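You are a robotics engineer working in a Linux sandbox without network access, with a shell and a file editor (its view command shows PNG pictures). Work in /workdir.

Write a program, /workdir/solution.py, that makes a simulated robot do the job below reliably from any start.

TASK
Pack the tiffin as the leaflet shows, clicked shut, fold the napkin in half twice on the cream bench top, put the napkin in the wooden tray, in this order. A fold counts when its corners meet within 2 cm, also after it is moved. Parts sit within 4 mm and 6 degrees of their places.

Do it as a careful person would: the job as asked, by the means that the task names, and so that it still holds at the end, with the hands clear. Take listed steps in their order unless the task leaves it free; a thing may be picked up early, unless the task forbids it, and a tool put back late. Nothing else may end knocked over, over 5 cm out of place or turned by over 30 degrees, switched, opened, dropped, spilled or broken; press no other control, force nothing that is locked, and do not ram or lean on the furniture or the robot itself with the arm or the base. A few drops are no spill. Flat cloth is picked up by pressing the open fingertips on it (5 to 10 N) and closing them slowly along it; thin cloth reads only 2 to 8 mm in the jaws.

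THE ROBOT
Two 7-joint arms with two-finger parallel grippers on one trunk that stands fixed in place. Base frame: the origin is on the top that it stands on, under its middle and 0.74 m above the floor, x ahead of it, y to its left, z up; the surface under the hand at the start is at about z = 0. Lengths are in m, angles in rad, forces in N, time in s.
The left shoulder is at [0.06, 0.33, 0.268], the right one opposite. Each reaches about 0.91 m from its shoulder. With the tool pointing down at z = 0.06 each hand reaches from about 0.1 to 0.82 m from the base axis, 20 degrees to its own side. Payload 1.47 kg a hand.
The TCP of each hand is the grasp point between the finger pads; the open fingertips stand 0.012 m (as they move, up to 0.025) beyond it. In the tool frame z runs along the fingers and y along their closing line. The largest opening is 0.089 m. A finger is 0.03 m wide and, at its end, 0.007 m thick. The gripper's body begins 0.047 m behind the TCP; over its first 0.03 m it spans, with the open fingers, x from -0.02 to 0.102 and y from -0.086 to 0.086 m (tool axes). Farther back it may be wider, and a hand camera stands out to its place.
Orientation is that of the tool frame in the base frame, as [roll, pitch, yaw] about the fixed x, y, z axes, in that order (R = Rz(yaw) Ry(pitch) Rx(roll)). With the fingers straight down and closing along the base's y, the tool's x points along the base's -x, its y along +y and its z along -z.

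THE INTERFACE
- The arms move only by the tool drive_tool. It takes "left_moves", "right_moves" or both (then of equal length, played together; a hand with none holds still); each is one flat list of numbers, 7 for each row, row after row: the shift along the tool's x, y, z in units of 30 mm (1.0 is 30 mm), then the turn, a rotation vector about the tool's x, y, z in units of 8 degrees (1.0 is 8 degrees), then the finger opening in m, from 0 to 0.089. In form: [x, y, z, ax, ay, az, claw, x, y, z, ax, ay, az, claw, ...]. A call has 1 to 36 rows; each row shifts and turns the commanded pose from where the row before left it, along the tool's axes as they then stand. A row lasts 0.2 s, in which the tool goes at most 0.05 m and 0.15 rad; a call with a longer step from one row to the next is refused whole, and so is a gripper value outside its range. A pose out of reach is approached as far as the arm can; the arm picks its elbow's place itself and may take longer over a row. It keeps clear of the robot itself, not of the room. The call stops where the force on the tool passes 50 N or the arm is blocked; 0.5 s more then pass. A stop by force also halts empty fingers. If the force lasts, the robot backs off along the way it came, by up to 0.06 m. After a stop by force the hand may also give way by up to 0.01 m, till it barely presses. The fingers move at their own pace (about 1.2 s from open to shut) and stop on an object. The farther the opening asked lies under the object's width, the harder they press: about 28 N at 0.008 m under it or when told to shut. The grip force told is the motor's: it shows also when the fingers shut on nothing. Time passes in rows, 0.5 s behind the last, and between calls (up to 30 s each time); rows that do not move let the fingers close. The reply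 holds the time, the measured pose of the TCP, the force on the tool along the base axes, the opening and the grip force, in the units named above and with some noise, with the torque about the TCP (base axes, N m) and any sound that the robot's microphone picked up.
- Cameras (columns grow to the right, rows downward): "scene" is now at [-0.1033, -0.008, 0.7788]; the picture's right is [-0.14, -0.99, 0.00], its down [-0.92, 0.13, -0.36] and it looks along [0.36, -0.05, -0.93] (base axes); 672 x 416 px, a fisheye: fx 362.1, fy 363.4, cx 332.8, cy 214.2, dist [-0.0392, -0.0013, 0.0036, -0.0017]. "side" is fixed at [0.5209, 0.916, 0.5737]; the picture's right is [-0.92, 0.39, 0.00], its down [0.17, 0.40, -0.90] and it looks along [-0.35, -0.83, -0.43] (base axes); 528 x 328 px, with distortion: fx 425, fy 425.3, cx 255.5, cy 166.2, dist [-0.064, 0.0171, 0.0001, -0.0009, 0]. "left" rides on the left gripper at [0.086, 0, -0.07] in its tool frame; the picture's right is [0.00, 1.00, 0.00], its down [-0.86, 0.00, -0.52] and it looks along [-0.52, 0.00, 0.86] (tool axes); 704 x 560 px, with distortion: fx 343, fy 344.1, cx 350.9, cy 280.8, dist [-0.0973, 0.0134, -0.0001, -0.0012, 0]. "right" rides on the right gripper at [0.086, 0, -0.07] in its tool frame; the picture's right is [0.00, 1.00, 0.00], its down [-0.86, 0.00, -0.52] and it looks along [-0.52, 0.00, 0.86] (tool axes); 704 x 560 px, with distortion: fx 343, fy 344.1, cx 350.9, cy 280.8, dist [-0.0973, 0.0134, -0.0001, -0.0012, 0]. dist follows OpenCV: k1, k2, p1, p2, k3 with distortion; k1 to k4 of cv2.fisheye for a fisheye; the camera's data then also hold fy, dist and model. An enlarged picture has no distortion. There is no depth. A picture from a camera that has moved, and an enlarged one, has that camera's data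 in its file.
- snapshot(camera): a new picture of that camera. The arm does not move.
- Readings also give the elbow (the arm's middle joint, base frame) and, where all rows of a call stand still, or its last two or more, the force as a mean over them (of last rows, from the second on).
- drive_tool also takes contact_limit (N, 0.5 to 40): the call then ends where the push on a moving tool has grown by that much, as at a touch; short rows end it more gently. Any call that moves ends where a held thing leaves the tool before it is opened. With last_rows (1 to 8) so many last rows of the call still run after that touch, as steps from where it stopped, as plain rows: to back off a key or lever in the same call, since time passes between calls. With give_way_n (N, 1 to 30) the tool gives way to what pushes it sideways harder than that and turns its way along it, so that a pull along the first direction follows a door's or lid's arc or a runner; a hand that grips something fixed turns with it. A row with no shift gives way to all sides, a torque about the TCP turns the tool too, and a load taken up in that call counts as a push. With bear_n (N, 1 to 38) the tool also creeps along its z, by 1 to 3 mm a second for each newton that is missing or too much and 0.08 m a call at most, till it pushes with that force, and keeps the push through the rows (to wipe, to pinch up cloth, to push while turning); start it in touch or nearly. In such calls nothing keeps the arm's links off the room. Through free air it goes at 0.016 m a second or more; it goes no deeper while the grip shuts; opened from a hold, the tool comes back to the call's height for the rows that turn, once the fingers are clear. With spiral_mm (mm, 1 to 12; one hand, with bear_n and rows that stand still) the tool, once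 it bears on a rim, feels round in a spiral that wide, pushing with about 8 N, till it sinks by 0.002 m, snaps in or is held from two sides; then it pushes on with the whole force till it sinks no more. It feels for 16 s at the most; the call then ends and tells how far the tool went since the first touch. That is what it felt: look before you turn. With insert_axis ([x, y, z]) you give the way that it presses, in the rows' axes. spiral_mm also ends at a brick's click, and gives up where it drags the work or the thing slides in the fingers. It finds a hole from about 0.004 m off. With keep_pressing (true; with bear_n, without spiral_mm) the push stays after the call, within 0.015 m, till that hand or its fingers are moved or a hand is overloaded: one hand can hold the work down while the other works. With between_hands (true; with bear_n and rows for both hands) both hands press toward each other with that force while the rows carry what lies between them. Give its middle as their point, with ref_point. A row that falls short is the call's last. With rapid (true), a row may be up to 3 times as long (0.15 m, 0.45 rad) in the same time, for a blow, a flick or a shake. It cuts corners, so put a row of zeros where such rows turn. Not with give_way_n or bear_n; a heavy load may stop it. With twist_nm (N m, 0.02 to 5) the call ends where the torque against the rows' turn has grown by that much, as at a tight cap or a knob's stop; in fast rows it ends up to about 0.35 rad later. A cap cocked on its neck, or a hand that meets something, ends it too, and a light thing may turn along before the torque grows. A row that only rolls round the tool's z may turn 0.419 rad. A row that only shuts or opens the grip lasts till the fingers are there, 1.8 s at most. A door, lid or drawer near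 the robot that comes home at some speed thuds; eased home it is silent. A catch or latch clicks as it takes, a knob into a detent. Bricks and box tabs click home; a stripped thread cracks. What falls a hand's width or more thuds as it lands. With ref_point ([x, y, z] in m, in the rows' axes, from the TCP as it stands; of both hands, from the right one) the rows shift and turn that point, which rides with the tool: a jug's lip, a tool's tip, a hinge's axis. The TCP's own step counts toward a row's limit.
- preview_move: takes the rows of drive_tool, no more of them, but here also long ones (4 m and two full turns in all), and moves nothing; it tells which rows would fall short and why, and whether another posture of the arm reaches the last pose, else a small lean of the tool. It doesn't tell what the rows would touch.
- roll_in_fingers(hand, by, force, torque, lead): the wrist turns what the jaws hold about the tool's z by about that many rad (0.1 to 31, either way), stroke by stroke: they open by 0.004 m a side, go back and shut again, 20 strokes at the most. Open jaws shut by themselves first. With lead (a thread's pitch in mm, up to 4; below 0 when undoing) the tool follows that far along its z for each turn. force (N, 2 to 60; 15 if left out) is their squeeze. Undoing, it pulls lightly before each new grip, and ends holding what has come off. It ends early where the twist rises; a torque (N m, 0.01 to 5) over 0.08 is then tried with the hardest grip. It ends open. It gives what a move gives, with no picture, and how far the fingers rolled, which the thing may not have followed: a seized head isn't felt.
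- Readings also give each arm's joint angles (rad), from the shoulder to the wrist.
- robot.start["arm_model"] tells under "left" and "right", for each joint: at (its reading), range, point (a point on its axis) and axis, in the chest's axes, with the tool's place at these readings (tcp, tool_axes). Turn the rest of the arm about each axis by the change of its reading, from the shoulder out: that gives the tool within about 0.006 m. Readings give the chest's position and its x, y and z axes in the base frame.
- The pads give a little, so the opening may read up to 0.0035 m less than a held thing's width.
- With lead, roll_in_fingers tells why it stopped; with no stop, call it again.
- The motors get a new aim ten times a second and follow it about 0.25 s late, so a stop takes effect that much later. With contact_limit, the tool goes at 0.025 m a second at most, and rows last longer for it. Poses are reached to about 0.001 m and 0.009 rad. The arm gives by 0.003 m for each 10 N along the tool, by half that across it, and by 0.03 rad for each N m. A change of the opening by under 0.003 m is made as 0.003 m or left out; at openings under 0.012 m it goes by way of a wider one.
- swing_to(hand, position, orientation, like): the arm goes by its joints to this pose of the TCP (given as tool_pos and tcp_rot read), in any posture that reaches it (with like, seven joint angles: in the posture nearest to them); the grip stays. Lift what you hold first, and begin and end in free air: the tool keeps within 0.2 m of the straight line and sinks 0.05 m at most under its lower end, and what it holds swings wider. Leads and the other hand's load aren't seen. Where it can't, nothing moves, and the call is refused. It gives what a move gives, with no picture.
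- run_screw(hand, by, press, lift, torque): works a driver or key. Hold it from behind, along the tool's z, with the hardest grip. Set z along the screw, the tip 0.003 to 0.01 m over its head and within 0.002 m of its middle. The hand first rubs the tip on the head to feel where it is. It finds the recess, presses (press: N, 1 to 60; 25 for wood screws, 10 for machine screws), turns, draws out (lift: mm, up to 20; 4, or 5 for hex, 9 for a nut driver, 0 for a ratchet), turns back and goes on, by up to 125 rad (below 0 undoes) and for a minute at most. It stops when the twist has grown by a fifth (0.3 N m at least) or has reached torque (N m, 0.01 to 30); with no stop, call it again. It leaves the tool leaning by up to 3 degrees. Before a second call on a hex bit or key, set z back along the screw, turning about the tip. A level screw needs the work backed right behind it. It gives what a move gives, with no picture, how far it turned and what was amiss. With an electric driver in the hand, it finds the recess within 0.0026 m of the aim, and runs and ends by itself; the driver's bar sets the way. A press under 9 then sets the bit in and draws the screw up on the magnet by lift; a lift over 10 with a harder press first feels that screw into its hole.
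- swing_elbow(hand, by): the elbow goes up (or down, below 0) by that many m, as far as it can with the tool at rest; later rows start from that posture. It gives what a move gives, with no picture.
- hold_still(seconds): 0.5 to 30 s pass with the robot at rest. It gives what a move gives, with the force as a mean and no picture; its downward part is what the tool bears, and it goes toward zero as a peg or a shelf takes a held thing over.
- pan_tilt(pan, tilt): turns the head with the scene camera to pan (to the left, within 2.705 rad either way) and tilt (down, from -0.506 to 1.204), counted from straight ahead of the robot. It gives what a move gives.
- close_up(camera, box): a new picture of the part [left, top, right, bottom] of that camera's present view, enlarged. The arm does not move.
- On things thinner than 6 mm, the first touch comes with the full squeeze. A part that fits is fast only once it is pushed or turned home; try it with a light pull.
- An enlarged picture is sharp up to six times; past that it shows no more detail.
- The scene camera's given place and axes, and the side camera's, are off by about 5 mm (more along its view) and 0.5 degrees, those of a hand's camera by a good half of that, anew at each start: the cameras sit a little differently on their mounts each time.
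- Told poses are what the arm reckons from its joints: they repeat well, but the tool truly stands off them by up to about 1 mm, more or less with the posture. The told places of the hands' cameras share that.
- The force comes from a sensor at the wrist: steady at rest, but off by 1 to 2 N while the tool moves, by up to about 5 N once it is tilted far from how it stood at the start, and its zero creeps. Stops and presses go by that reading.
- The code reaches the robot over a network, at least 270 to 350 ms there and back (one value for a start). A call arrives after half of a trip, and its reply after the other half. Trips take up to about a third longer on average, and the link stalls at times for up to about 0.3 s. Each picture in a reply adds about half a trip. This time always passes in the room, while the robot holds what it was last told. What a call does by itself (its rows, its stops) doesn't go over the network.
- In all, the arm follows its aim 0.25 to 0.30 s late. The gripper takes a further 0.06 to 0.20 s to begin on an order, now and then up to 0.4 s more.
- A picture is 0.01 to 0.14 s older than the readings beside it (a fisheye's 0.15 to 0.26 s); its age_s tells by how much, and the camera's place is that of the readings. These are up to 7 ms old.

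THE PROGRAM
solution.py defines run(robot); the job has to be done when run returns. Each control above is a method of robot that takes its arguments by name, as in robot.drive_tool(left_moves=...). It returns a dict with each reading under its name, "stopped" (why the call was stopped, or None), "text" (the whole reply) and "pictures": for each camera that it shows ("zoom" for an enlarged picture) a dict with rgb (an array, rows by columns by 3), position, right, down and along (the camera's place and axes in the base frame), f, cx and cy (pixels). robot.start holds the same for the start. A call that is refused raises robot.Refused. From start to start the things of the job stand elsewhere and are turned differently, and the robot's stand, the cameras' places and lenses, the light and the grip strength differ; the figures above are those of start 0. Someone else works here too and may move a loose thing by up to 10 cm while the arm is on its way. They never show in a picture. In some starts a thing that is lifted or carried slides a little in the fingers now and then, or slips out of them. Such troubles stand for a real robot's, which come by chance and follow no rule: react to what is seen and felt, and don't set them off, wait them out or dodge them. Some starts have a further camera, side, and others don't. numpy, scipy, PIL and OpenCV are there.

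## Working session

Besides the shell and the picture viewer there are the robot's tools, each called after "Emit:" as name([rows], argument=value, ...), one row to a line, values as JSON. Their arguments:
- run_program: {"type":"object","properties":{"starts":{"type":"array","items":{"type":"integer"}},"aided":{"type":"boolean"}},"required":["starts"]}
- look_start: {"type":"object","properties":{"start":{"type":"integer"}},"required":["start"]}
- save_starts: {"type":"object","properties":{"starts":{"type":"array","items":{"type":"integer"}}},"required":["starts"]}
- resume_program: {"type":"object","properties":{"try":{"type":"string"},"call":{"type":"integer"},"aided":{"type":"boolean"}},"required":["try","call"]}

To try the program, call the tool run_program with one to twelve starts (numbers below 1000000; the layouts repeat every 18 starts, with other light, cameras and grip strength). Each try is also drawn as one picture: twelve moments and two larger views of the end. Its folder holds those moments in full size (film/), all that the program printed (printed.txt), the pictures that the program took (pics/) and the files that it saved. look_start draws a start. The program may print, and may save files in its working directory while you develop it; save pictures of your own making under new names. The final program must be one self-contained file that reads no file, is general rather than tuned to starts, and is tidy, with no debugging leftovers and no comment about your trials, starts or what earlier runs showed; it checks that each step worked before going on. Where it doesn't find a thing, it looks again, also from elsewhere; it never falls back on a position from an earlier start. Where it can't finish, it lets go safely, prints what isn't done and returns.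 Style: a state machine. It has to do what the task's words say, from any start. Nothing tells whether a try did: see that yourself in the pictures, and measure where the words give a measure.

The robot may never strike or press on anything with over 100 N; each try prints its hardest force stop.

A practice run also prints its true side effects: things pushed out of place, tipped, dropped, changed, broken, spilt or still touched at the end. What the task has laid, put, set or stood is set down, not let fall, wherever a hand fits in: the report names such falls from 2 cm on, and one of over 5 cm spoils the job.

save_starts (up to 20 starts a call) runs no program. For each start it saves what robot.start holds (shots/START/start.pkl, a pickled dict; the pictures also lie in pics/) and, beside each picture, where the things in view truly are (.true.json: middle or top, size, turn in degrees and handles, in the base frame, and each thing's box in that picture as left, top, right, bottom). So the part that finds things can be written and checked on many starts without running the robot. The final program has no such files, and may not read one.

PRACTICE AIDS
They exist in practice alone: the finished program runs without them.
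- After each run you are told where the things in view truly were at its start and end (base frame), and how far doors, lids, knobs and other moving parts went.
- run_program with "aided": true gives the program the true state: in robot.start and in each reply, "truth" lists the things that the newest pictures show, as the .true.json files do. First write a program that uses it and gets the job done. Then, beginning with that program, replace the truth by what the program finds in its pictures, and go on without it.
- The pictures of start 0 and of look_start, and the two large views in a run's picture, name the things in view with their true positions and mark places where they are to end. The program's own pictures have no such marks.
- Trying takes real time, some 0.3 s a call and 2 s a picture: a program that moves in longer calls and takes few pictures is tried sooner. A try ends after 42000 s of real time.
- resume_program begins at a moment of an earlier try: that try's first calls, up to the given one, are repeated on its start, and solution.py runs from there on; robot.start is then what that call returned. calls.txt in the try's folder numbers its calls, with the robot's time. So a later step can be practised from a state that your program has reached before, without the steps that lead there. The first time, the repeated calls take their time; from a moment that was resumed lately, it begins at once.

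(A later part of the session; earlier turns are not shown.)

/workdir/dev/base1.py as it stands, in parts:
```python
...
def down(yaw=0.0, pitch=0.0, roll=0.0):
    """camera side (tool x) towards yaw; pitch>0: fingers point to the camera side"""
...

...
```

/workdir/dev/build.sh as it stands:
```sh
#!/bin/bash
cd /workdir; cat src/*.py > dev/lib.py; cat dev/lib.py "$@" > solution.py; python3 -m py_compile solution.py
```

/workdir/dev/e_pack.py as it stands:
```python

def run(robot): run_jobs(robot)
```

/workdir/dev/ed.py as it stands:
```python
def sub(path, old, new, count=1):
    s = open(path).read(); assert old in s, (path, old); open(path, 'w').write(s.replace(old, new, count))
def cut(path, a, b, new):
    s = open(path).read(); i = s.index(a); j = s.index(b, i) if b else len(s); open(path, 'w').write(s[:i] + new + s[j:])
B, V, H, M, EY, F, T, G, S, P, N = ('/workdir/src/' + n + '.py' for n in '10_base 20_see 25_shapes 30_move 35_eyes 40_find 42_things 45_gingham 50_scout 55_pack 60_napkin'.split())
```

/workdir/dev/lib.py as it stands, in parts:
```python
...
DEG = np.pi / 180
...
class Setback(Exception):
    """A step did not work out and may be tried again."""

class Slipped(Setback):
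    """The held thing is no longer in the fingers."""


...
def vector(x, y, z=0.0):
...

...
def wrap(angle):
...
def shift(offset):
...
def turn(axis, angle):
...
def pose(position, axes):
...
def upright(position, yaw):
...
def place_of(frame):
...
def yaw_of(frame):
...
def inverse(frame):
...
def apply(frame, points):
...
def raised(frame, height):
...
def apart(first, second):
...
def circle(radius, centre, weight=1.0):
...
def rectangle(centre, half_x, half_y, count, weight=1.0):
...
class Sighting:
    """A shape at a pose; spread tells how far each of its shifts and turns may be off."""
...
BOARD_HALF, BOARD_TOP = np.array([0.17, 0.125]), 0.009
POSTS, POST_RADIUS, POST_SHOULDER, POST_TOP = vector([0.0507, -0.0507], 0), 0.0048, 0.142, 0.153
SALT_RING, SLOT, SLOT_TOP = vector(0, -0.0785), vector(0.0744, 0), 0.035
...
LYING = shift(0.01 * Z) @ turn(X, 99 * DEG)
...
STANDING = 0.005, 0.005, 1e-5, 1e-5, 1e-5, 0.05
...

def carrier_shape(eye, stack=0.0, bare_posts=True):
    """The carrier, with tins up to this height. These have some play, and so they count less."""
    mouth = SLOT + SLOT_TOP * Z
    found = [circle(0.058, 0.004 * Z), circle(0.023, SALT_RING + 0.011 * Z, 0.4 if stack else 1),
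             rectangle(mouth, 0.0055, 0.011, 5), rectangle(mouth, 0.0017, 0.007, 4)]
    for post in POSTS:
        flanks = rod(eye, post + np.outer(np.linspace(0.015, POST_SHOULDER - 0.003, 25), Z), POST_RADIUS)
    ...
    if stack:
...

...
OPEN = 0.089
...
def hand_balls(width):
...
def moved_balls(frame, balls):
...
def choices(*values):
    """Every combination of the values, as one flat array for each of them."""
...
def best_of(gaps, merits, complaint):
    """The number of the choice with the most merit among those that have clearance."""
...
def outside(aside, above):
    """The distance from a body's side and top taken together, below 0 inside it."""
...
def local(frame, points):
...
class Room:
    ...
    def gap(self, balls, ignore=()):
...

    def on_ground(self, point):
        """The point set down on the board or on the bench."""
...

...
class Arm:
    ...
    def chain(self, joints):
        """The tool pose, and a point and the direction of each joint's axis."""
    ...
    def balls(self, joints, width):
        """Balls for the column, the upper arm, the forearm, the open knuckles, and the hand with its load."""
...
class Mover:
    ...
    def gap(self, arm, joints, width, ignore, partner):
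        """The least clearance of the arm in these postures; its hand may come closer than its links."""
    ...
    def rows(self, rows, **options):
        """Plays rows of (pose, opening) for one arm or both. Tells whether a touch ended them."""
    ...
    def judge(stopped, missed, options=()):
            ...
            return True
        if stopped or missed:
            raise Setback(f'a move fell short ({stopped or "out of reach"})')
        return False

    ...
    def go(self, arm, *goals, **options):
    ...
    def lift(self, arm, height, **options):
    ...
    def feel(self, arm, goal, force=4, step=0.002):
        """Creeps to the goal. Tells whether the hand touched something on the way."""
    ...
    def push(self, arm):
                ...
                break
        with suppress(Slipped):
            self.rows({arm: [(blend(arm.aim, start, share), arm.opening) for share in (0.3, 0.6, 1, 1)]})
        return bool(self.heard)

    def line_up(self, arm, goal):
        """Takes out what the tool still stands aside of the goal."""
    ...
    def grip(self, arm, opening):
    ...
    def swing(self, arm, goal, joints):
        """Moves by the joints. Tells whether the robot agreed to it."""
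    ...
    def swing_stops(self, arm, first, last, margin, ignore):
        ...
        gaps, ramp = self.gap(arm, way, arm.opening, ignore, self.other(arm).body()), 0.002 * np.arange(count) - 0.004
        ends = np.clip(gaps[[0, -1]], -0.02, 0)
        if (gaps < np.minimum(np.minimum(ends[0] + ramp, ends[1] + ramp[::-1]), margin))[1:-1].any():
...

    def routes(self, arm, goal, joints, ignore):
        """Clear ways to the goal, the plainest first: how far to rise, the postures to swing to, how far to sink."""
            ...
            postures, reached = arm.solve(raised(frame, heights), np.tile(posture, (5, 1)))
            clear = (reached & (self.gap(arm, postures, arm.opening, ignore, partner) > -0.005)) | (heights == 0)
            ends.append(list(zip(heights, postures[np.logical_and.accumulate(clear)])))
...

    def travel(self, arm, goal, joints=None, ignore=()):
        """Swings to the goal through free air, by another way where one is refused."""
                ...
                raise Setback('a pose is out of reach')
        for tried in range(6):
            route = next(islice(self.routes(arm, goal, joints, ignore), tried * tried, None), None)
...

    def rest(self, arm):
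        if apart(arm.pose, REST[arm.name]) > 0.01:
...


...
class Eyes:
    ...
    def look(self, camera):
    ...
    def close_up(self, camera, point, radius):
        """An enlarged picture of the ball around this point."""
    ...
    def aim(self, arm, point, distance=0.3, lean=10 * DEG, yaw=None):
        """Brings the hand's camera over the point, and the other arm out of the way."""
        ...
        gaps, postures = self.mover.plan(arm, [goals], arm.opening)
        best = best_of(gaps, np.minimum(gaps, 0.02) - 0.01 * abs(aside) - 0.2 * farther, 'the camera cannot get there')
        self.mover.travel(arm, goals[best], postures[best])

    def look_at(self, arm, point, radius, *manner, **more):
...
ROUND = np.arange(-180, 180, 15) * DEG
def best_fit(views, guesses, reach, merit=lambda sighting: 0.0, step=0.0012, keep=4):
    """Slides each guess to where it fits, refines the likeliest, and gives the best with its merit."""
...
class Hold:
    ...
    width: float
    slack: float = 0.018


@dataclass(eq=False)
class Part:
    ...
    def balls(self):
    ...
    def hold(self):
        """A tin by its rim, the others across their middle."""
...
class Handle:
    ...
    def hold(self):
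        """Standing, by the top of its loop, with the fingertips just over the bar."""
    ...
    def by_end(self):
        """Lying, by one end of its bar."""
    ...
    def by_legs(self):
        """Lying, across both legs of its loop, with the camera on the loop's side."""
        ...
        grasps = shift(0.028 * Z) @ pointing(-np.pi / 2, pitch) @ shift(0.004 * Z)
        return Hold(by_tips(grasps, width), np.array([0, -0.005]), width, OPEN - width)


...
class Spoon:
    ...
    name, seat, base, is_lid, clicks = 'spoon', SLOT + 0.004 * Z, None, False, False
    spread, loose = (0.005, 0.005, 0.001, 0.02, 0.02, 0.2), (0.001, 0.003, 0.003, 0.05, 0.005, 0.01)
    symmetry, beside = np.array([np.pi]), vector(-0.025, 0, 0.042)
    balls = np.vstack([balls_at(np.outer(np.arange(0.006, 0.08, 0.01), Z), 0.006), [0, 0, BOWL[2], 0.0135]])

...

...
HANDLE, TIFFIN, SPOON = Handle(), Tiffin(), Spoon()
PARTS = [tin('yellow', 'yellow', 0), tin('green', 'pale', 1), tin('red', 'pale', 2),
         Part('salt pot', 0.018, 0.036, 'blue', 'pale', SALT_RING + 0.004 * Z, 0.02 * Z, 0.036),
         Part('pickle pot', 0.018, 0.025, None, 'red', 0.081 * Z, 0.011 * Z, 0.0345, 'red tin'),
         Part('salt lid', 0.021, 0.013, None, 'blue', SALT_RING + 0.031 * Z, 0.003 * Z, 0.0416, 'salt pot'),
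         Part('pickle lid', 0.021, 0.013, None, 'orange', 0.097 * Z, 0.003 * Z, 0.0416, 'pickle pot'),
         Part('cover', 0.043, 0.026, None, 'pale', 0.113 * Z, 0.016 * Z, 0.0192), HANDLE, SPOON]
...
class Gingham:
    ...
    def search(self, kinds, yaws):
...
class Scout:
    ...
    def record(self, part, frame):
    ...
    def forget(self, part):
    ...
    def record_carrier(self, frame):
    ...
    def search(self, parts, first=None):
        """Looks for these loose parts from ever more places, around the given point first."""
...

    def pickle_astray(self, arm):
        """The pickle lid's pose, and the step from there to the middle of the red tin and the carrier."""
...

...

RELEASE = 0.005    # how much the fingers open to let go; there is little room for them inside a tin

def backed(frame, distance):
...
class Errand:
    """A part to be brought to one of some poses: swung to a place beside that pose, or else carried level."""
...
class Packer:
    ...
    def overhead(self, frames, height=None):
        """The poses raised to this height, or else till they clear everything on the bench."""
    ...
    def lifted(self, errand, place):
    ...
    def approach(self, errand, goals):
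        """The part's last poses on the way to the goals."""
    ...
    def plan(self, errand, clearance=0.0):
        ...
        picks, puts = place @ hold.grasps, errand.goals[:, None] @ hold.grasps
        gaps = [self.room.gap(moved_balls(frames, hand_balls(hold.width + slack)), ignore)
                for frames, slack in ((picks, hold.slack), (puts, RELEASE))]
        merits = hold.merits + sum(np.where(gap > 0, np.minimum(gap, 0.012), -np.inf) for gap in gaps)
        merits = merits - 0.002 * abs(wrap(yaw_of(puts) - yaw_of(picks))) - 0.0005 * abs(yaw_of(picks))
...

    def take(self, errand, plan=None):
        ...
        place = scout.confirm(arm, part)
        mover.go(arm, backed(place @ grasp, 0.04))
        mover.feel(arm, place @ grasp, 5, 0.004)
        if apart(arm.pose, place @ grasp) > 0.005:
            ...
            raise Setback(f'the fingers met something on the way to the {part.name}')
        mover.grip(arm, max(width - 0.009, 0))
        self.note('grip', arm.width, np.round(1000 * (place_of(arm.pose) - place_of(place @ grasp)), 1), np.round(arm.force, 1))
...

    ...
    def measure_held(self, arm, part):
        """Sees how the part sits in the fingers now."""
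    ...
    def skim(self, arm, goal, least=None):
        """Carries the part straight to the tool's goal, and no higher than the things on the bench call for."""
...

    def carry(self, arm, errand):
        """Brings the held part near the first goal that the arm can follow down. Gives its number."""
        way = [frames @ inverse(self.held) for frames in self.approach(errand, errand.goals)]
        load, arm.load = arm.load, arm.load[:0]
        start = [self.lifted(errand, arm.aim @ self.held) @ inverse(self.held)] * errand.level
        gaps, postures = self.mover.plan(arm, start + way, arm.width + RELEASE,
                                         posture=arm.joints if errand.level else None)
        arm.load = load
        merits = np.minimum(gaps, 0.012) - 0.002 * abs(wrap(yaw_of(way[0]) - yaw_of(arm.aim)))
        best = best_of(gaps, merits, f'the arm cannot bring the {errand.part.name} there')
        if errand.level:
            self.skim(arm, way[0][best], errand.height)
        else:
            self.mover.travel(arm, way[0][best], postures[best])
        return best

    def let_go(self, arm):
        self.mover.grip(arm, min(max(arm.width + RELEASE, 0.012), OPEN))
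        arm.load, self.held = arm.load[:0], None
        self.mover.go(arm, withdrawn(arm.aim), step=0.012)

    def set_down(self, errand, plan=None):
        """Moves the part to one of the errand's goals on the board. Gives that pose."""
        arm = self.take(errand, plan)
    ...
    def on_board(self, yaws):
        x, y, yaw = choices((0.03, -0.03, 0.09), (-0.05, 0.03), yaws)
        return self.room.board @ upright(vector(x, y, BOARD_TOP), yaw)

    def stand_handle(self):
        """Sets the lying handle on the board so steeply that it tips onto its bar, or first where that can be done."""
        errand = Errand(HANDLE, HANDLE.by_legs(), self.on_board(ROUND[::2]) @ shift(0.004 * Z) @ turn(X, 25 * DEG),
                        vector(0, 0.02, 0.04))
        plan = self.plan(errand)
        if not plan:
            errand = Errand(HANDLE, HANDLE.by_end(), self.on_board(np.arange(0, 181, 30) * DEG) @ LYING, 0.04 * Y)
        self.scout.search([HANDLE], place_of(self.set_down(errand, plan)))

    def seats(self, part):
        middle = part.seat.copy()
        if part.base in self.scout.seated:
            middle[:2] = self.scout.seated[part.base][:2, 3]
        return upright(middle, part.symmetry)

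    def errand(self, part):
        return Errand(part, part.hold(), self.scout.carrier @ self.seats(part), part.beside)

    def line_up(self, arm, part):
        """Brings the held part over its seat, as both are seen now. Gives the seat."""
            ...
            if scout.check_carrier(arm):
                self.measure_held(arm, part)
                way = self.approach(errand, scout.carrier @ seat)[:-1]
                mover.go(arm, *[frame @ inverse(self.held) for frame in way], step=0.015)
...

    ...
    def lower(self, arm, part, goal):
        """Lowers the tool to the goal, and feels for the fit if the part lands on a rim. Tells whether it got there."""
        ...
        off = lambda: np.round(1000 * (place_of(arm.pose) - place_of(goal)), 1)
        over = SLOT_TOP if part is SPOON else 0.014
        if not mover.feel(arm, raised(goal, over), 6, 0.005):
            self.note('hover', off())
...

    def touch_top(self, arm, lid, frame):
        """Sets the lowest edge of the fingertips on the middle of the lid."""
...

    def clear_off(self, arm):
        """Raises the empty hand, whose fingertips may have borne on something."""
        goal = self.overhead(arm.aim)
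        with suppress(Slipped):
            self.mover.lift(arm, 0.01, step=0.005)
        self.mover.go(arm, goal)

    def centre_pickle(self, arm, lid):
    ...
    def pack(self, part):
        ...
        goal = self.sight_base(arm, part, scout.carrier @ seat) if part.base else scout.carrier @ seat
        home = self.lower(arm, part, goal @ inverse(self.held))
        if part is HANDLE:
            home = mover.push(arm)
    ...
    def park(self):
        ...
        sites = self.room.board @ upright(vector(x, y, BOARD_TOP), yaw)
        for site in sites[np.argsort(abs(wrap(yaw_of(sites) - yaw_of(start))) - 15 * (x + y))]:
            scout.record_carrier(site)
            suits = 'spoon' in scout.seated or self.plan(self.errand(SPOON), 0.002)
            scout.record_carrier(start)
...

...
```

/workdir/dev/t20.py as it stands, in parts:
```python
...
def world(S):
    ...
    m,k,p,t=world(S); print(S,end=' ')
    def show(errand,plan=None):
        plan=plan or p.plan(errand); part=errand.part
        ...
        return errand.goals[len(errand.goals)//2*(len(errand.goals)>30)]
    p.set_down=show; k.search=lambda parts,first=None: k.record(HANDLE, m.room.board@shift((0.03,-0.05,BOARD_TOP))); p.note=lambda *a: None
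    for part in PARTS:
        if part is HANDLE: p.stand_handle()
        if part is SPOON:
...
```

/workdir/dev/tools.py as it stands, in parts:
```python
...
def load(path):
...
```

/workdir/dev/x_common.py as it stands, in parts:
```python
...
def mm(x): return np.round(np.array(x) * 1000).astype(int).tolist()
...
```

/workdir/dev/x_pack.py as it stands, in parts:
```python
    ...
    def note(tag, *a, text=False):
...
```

```bash
cd /workdir && PYTHONPATH=dev python3 - <<'E'
from ed import *
# routes
sub(M, "ends = np.clip(gaps[[0, -1]], -0.02, 0)", "ends = np.minimum(gaps[[0, -1]], 0)")
sub(M, "    def routes(self, arm, goal, joints, ignore):", "    def routes(self, arm, goal, joints, ignore, ceiling):")
sub(M, "clear = (reached & (self.gap(arm, postures, arm.opening, ignore, partner) > -0.005)) | (heights == 0)",
       "clear = reached & (self.gap(arm, postures, arm.opening, ignore, partner) > -0.005)\n            clear = (clear & (frame[2, 3] + heights < ceiling)) | (heights == 0)")
cut(M, "        for tried in range(6):", "    def rest(self, arm):", '''        ceiling = max(arm.pose[2, 3], goal[2, 3]) + 0.25
        for tried in range(6):
            route = next(islice(self.routes(arm, goal, joints, ignore, ceiling), tried * tried, None), None)
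            if route is None:
                break
            rise, postures, drop = route
            goals = [arm.chain(posture)[0] for posture in postures[:-1]] + [raised(goal, drop)]
            with suppress(FellShort):
                if rise:
                    self.lift(arm, rise)
                if all(self.swing(arm, *stop) for stop in zip(goals, postures)):
                    return self.go(arm, goal) if drop else None
        if self.plan(arm, [arm.aim, goal], arm.opening, ignore, posture=arm.joints)[0][0] <= 0:
            raise Setback('there is no clear way for the arm')
        return self.go(arm, goal)

''')
sub(B, "class Slipped(Setback):", 'class FellShort(Setback):\n    """An arm did not get to where it was sent."""\n\n\nclass Slipped(Setback):')
sub(M, "raise Setback(f'a move fell short", "raise FellShort(f'a move fell short")
sub(M, '''    def on_ground(self, point):''', '''    def off_board(self, balls):
        """Whether all these balls keep out of the board."""
        x, y, z = local(self.board, balls[..., :3])
        beside = outside(abs(x) - BOARD_HALF[0], abs(y) - BOARD_HALF[1]) > balls[..., 3] + 0.002
        return (beside | (z > BOARD_TOP + balls[..., 3] - 0.001)).all(-1)

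    def on_ground(self, point):''')
# holds
sub(T, "    slack: float = 0.018\n", "    slack: float = 0.018\n    entry: tuple = (0, 0, 0)    # how far from its place on the part the hand comes down\n")
sub(T, "np.array([0, -0.005]), width, OPEN - width)", "np.array([0, -0.005]), width, OPEN - width, 0.005 * Z)")
sub(T, "(0.005, 0.005, 0.001, 0.02, 0.02, 0.2), (0.001, 0.003, 0.003, 0.05, 0.005, 0.01)", "(0.005, 0.005, 0.0003, 0.01, 0.01, 0.2), (0.003, 0.003, 0.001, 0.05, 0.05, 0.05)")
sub(T, "vector(-0.025, 0, 0.042)", "vector(-0.04, 0, 0.05)")
sub(H, '''def carrier_shape(eye, stack=0.0, bare_posts=True):''', '''def slot_shape(eye):
    return np.vstack([rectangle(SLOT + SLOT_TOP * Z, *size) for size in ((0.0055, 0.011, 5), (0.0017, 0.007, 4))])


def carrier_shape(eye, stack=0.0, bare_posts=True):''')
cut(H, "    mouth = SLOT + SLOT_TOP * Z\n", "    for post in POSTS:", "    found = [circle(0.058, 0.004 * Z), circle(0.023, SALT_RING + 0.011 * Z, 0.4 if stack else 1), slot_shape(eye)]\n")
# packer
sub(P, """        gaps = [self.room.gap(moved_balls(frames, hand_balls(hold.width + slack)), ignore)
                for frames, slack in ((picks, hold.slack), (puts, RELEASE))]
""", """        opened = moved_balls(place @ shift(hold.entry) @ hold.grasps, hand_balls(hold.width + hold.slack))
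        gaps = [self.room.gap(opened, ignore) * self.room.off_board(opened),
                self.room.gap(moved_balls(puts, hand_balls(hold.width + RELEASE)), ignore)]
""")
cut(P, "        mover.go(arm, backed(place @ grasp, 0.04))\n", "        mover.grip(arm, max(width - 0.009, 0))", """        entry = place @ shift(errand.hold.entry) @ grasp
        mover.go(arm, backed(entry, 0.04))
        mover.feel(arm, entry, 5, 0.004)
        if apart(arm.pose, entry) > 0.005:
            self.note('met', mm(place_of(inverse(entry) @ arm.pose)), np.round(arm.force, 1), mm(place_of(grasp))); self.eyes.look(arm.name)
            raise Setback(f'the fingers met something on the way to the {part.name}')
        if any(errand.hold.entry):
            mover.go(arm, shift(place_of(place @ grasp - entry)) @ arm.aim, step=0.002)
""")
cut(P, "    def carry(self, arm, errand):", "    def let_go(self, arm):", '''    def carry(self, arm, errand):
        """Brings the held part near the first goal that the arm can follow down. Gives its number."""
        mover, width = self.mover, arm.width + RELEASE
        way = [frames @ inverse(self.held) for frames in self.approach(errand, errand.goals)]
        start = self.lifted(errand, arm.aim @ self.held) @ inverse(self.held) if errand.level else arm.aim
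        laden = errand.level or mover.plan(arm, [start, way[0]], width, posture=arm.joints)[0] > 0
        load, arm.load = arm.load, arm.load[:0]
        gaps, postures = mover.plan(arm, [start] + way, width, posture=arm.joints)[0] * laden, None
        if not (errand.level or (gaps > 0).any()):
            gaps, postures = mover.plan(arm, way, width)
        arm.load = load
        merits = np.minimum(gaps, 0.012) - 0.002 * abs(wrap(yaw_of(way[0]) - yaw_of(arm.aim)))
        best = best_of(gaps, merits, f'the arm cannot bring the {errand.part.name} there')
        self.note('carry', errand.level, postures is None)
        if errand.level:
            self.skim(arm, way[0][best], errand.height)
        elif postures is None:
            mover.go(arm, way[0][best], step=0.025)
        else:
            mover.travel(arm, way[0][best], postures[best])
        return best

''')
cut(P, "    def stand_handle(self):", "    def seats(self, part):", '''    def stand_handle(self):
        """Sets the lying handle on the board so steeply that it tips onto its bar, or first where that can be done."""
        scout, start = self.scout, self.scout.places['handle']
        steep = self.on_board(ROUND[::2]) @ shift(0.004 * Z) @ turn(X, 25 * DEG)
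        stand = Errand(HANDLE, HANDLE.by_legs(), steep, vector(0, 0.02, 0.04))
        errand, plan = stand, self.plan(stand)
        for site in self.on_board(np.array([90, 60, 120, 30, 150, 0, 180]) * DEG) @ LYING:
            if plan:
                break
            scout.record(HANDLE, site)
            suits = self.plan(stand, 0.002)
            scout.record(HANDLE, start)
            errand = Errand(HANDLE, HANDLE.by_end(), site[None], 0.04 * Y)
            plan = suits and self.plan(errand)
        scout.search([HANDLE], place_of(self.set_down(errand, plan)))

''')
sub(P, "x, y, yaw = choices((0.03, -0.03, 0.09), (-0.05, 0.03), yaws)", "x, y, yaw = choices((0.05, 0.1, 0), (-0.05, 0.03), yaws)")
sub(P, "                self.measure_held(arm, part)\n                way =", "                scout.sight_slot(arm) if part is SPOON else self.measure_held(arm, part)\n                way =")
sub(S, "    def pickle_astray(self, arm):", '''    def sight_slot(self, arm):
        """Sets the carrier's place right by a close look at the spoon's slot."""
        view = self.eyes.close_up(arm.name, apply(self.carrier, SLOT + SLOT_TOP * Z), 0.025)
        sighting, merit = best_fit([view], [Sighting(slot_shape, self.carrier, STANDING[:5] + (1e-5,))], 0.003, step=0.0005)
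        self.note('check', sighting.pose, round(float(merit), 2), np.round(1000 * place_of(sighting.pose - self.carrier), 1))
        if merit > 0.45:
            self.record_carrier(sighting.pose)

    def pickle_astray(self, arm):''')
sub(P, "        over = SLOT_TOP if part is SPOON else 0.014\n", "        over = 0.014\n")
sub(P, "    def touch_top(self, arm, lid, frame):", '''    def thread(self, arm, seat):
        """Slides one corner of the leaning spoon into the slot, and the rest after it. Tells whether it went in."""
        mover, lean = self.mover, np.sign((seat @ inverse(self.held))[:3, 2] @ seat[:3, 1]) * -SPOON_LEAN

        def tool(across, along, height, share=1.0):
            offset = vector(across, along * np.sign(lean), height)
            return seat @ shift(offset) @ turn(X, share * lean) @ inverse(self.held)

        mouth = SLOT_TOP - SPOON.seat[2]
        off = lambda: (np.round(1000 * place_of(inverse(seat) @ arm.pose @ self.held), 1), np.round(arm.force, 1))
        for reach in (0.002, 0.0035):
            mover.go(arm, tool(-reach, 0.0025, mouth + 0.013), step=0.01)
            mover.line_up(arm, arm.aim)
            mover.feel(arm, shift(-0.017 * Z) @ arm.aim, 2.5, 0.0015)
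            self.note('touch', *off(), round(np.arccos(-arm.pose[2, 2]) / DEG))
            start, first = arm.aim, tool(-reach, 0.0025, 0)
            sweep = [(-reach, 0.0025)] * 3 + [(across, 0.0025) for across in np.linspace(-reach, reach + 0.0015, 11)]
            sweep += [(reach + 0.0005, along) for along in np.linspace(0.0025, -0.002, 8)]
            mover.rows({arm: [(shift(place_of(tool(*point, 0) - first)) @ start, arm.opening) for point in sweep]},
                       bear_n=3, insert_axis=(-arm.aim[2, :3]).tolist())
            self.note('swept', *off())
            tip = place_of(inverse(seat) @ arm.aim @ self.held)
            mover.go(arm, tool(tip[0], 0, tip[2], 0), step=0.002)
            self.note('upright', *off())
            mover.feel(arm, shift(-(tip[2] + 0.002) * Z) @ arm.aim, 6, 0.003)
            self.note('in', *off())
            if (inverse(seat) @ arm.pose @ self.held)[2, 3] < 0.016:
                return True
            mover.lift(arm, 0.02, step=0.005)
        return False

    def touch_top(self, arm, lid, frame):''')
sub(P, "RELEASE = 0.005 ", "SPOON_LEAN = 9 * DEG\nRELEASE = 0.005 ")
sub(P, "        home = self.lower(arm, part, goal @ inverse(self.held))\n", "        home = self.thread(arm, goal) if part is SPOON else self.lower(arm, part, goal @ inverse(self.held))\n")
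sub(P, """        goal = self.overhead(arm.aim)
        with suppress(Slipped):
            self.mover.lift(arm, 0.01, step=0.005)
        self.mover.go(arm, goal)
""", """        with suppress(Slipped):
            self.mover.lift(arm, 0.01, step=0.005)
        self.mover.lift(arm, max(self.overhead(arm.aim)[2, 3] - arm.aim[2, 3], 0.005))
""")
sub(P, "        for site in sites[np.argsort(abs(wrap(yaw_of(sites) - yaw_of(start))) - 15 * (x + y))]:",
       "        turns = [abs(wrap(yaw_of(sites) - yaw)) for yaw in (yaw_of(scout.places['spoon']) + np.pi, yaw_of(start))]\n        for site in sites[np.argsort(turns[0] + 0.3 * turns[1] - 15 * (x + y))]:")
sub(P, "suits = 'spoon' in scout.seated or self.plan(", "suits = self.plan(")
sub(EY, """        best = best_of(gaps, np.minimum(gaps, 0.02) - 0.01 * abs(aside) - 0.2 * farther, 'the camera cannot get there')
        self.mover.travel(arm, goals[best], postures[best])
""", """        ranked = np.argsort(0.01 * abs(aside) + 0.2 * farther - np.minimum(gaps, 0.02))
        for best in ranked[gaps[ranked] > 0][:12:3]:
            with suppress(Setback):
                return self.mover.travel(arm, goals[best], postures[best])
        raise Setback('the camera cannot get there')
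""")
E
dev/build.sh dev/x_common.py dev/x_pack.py dev/e_pack.py; cd dev; sed -i 's/k.search=lambda parts,first=None: k.record(HANDLE, m.room.board@shift((0.03,-0.05,BOARD_TOP)))/k.search=lambda parts,first=None: None/; s/    def show(errand,plan=None):/    def show(errand,plan=None):\n        if errand.part is HANDLE and not errand.level: after=errand.goals[0] if len(errand.goals)==1 else m.room.board@shift((0.05,-0.05,BOARD_TOP)); r=show1(errand,plan); k.record(HANDLE,after); print(*([mm(after[:2,3]),round(yaw_of(after)\/DEG)] if len(errand.goals)==1 else []),end=" "); return r\n        return show1(errand,plan)\n    def show1(errand,plan=None):/; s/        if part is HANDLE: p.stand_handle()/        for _ in range(3):\n            if part is HANDLE and k.places["handle"][2,2]<0.9: p.stand_handle()/' t20.py; (timeout 560 python3 t20.py 0 1 2 3 4 5 6 7 8 > /tmp/a.txt 2>&1 & timeout 560 python3 t20.py 9 10 11 12 13 14 15 16 17 > /tmp/b.txt 2>&1; wait); cut -c1-230 /tmp/a.txt /tmp/b.txt
```

```text
0 ha:l152/9F  ha:l0 Traceback (most recent call last):
  File "/workdir/dev/t20.py", line 38, in <module>
    t0=time.time(); p.note=lambda *a: print(*a,end=' '); p.park(); print(f'({time.time()-t0:.0f}s)',end=' '); k.places.pop('carrier')
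                                                         ~~~~~~^^
  File "/workdir/dev/lib.py", line 1933, in park
    raise Setback('the hands find no way to move the tiffin')
lib.Setback: the hands find no way to move the tiffin
9 ha:l145/15F  ha:l0 Traceback (most recent call last):
  File "/workdir/dev/t20.py", line 38, in <module>
    t0=time.time(); p.note=lambda *a: print(*a,end=' '); p.park(); print(f'({time.time()-t0:.0f}s)',end=' '); k.places.pop('carrier')
                                                         ~~~~~~^^
  File "/workdir/dev/lib.py", line 1933, in park
    raise Setback('the hands find no way to move the tiffin')
lib.Setback: the hands find no way to move the tiffin
```

```bash
cd /workdir/dev && cat > t32.py <<'E'
from t20 import *
m,k,p,t=world(9); p.note=print
for part in PARTS[:-1]: k.forget(part); k.seated[part.name]=shift(part.seat)
start=k.carrier; print(yaw_of(k.places['spoon'])/DEG, yaw_of(start)/DEG)
for yaw in (180,150,-30):
    site=m.room.board@upright(vector(0.07,0.04,BOARD_TOP),yaw*DEG); k.record_carrier(site); a=p.plan(p.errand(SPOON),0.002); a0=p.plan(p.errand(SPOON))
    k.record_carrier(start); k.record(TIFFIN,start@k.seated['handle']); b=p.plan(Errand(TIFFIN, TIFFIN.hold(), site[None] @ k.seated['handle'], height=POST_SHOULDER + 0.03))
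    print(yaw,a is not None,a0 is not None,b is not None)
E
python3 t32.py
```

```text
-2.0 -25.999999999999996
180 False True True
150 False True True
-30 False True True
```

```bash
cd /workdir/dev && cat >> t32.py <<'E'
site=m.room.board@upright(vector(0.07,0.04,BOARD_TOP),np.pi); k.record_carrier(site); k.forget(TIFFIN); k.record_carrier(site); k.forget(SPOON)
seat=site@p.seats(SPOON)[0]; h=SPOON.hold()
for g in h.grasps[:3]:
  for lean in (0,9,-9):
    T=lambda z: seat@shift(z*Z)@turn(X,lean*DEG)@g
    print(round(np.arccos(-T(0)[2,2])/DEG), [round(1000*float(m.room.gap(moved_balls(T(z),hand_balls(0.004)))),1) for z in (0,0.02,0.031,0.036,0.044,0.05)])
E
python3 t32.py | tail -9
```

```text
55 [7.0, 7.0, 7.0, 7.0, 3.5, 1.7]
64 [9.0, 9.0, 9.0, 9.0, 8.9, 4.6]
46 [-5.8, -5.8, -5.4, -2.7, -3.2, -3.2]
45 [1.1, 1.1, 1.8, 2.9, 2.2, 0.8]
54 [8.2, 8.2, 8.2, 8.2, 8.1, 4.0]
36 [-13.6, -13.6, -6.4, -4.2, -4.5, -4.5]
65 [6.9, 6.9, 6.9, 6.9, 5.3, 2.2]
74 [10.0, 10.0, 10.0, 10.0, 9.6, 5.5]
56 [1.1, 1.1, 1.1, 1.1, -0.8, -0.8]
```

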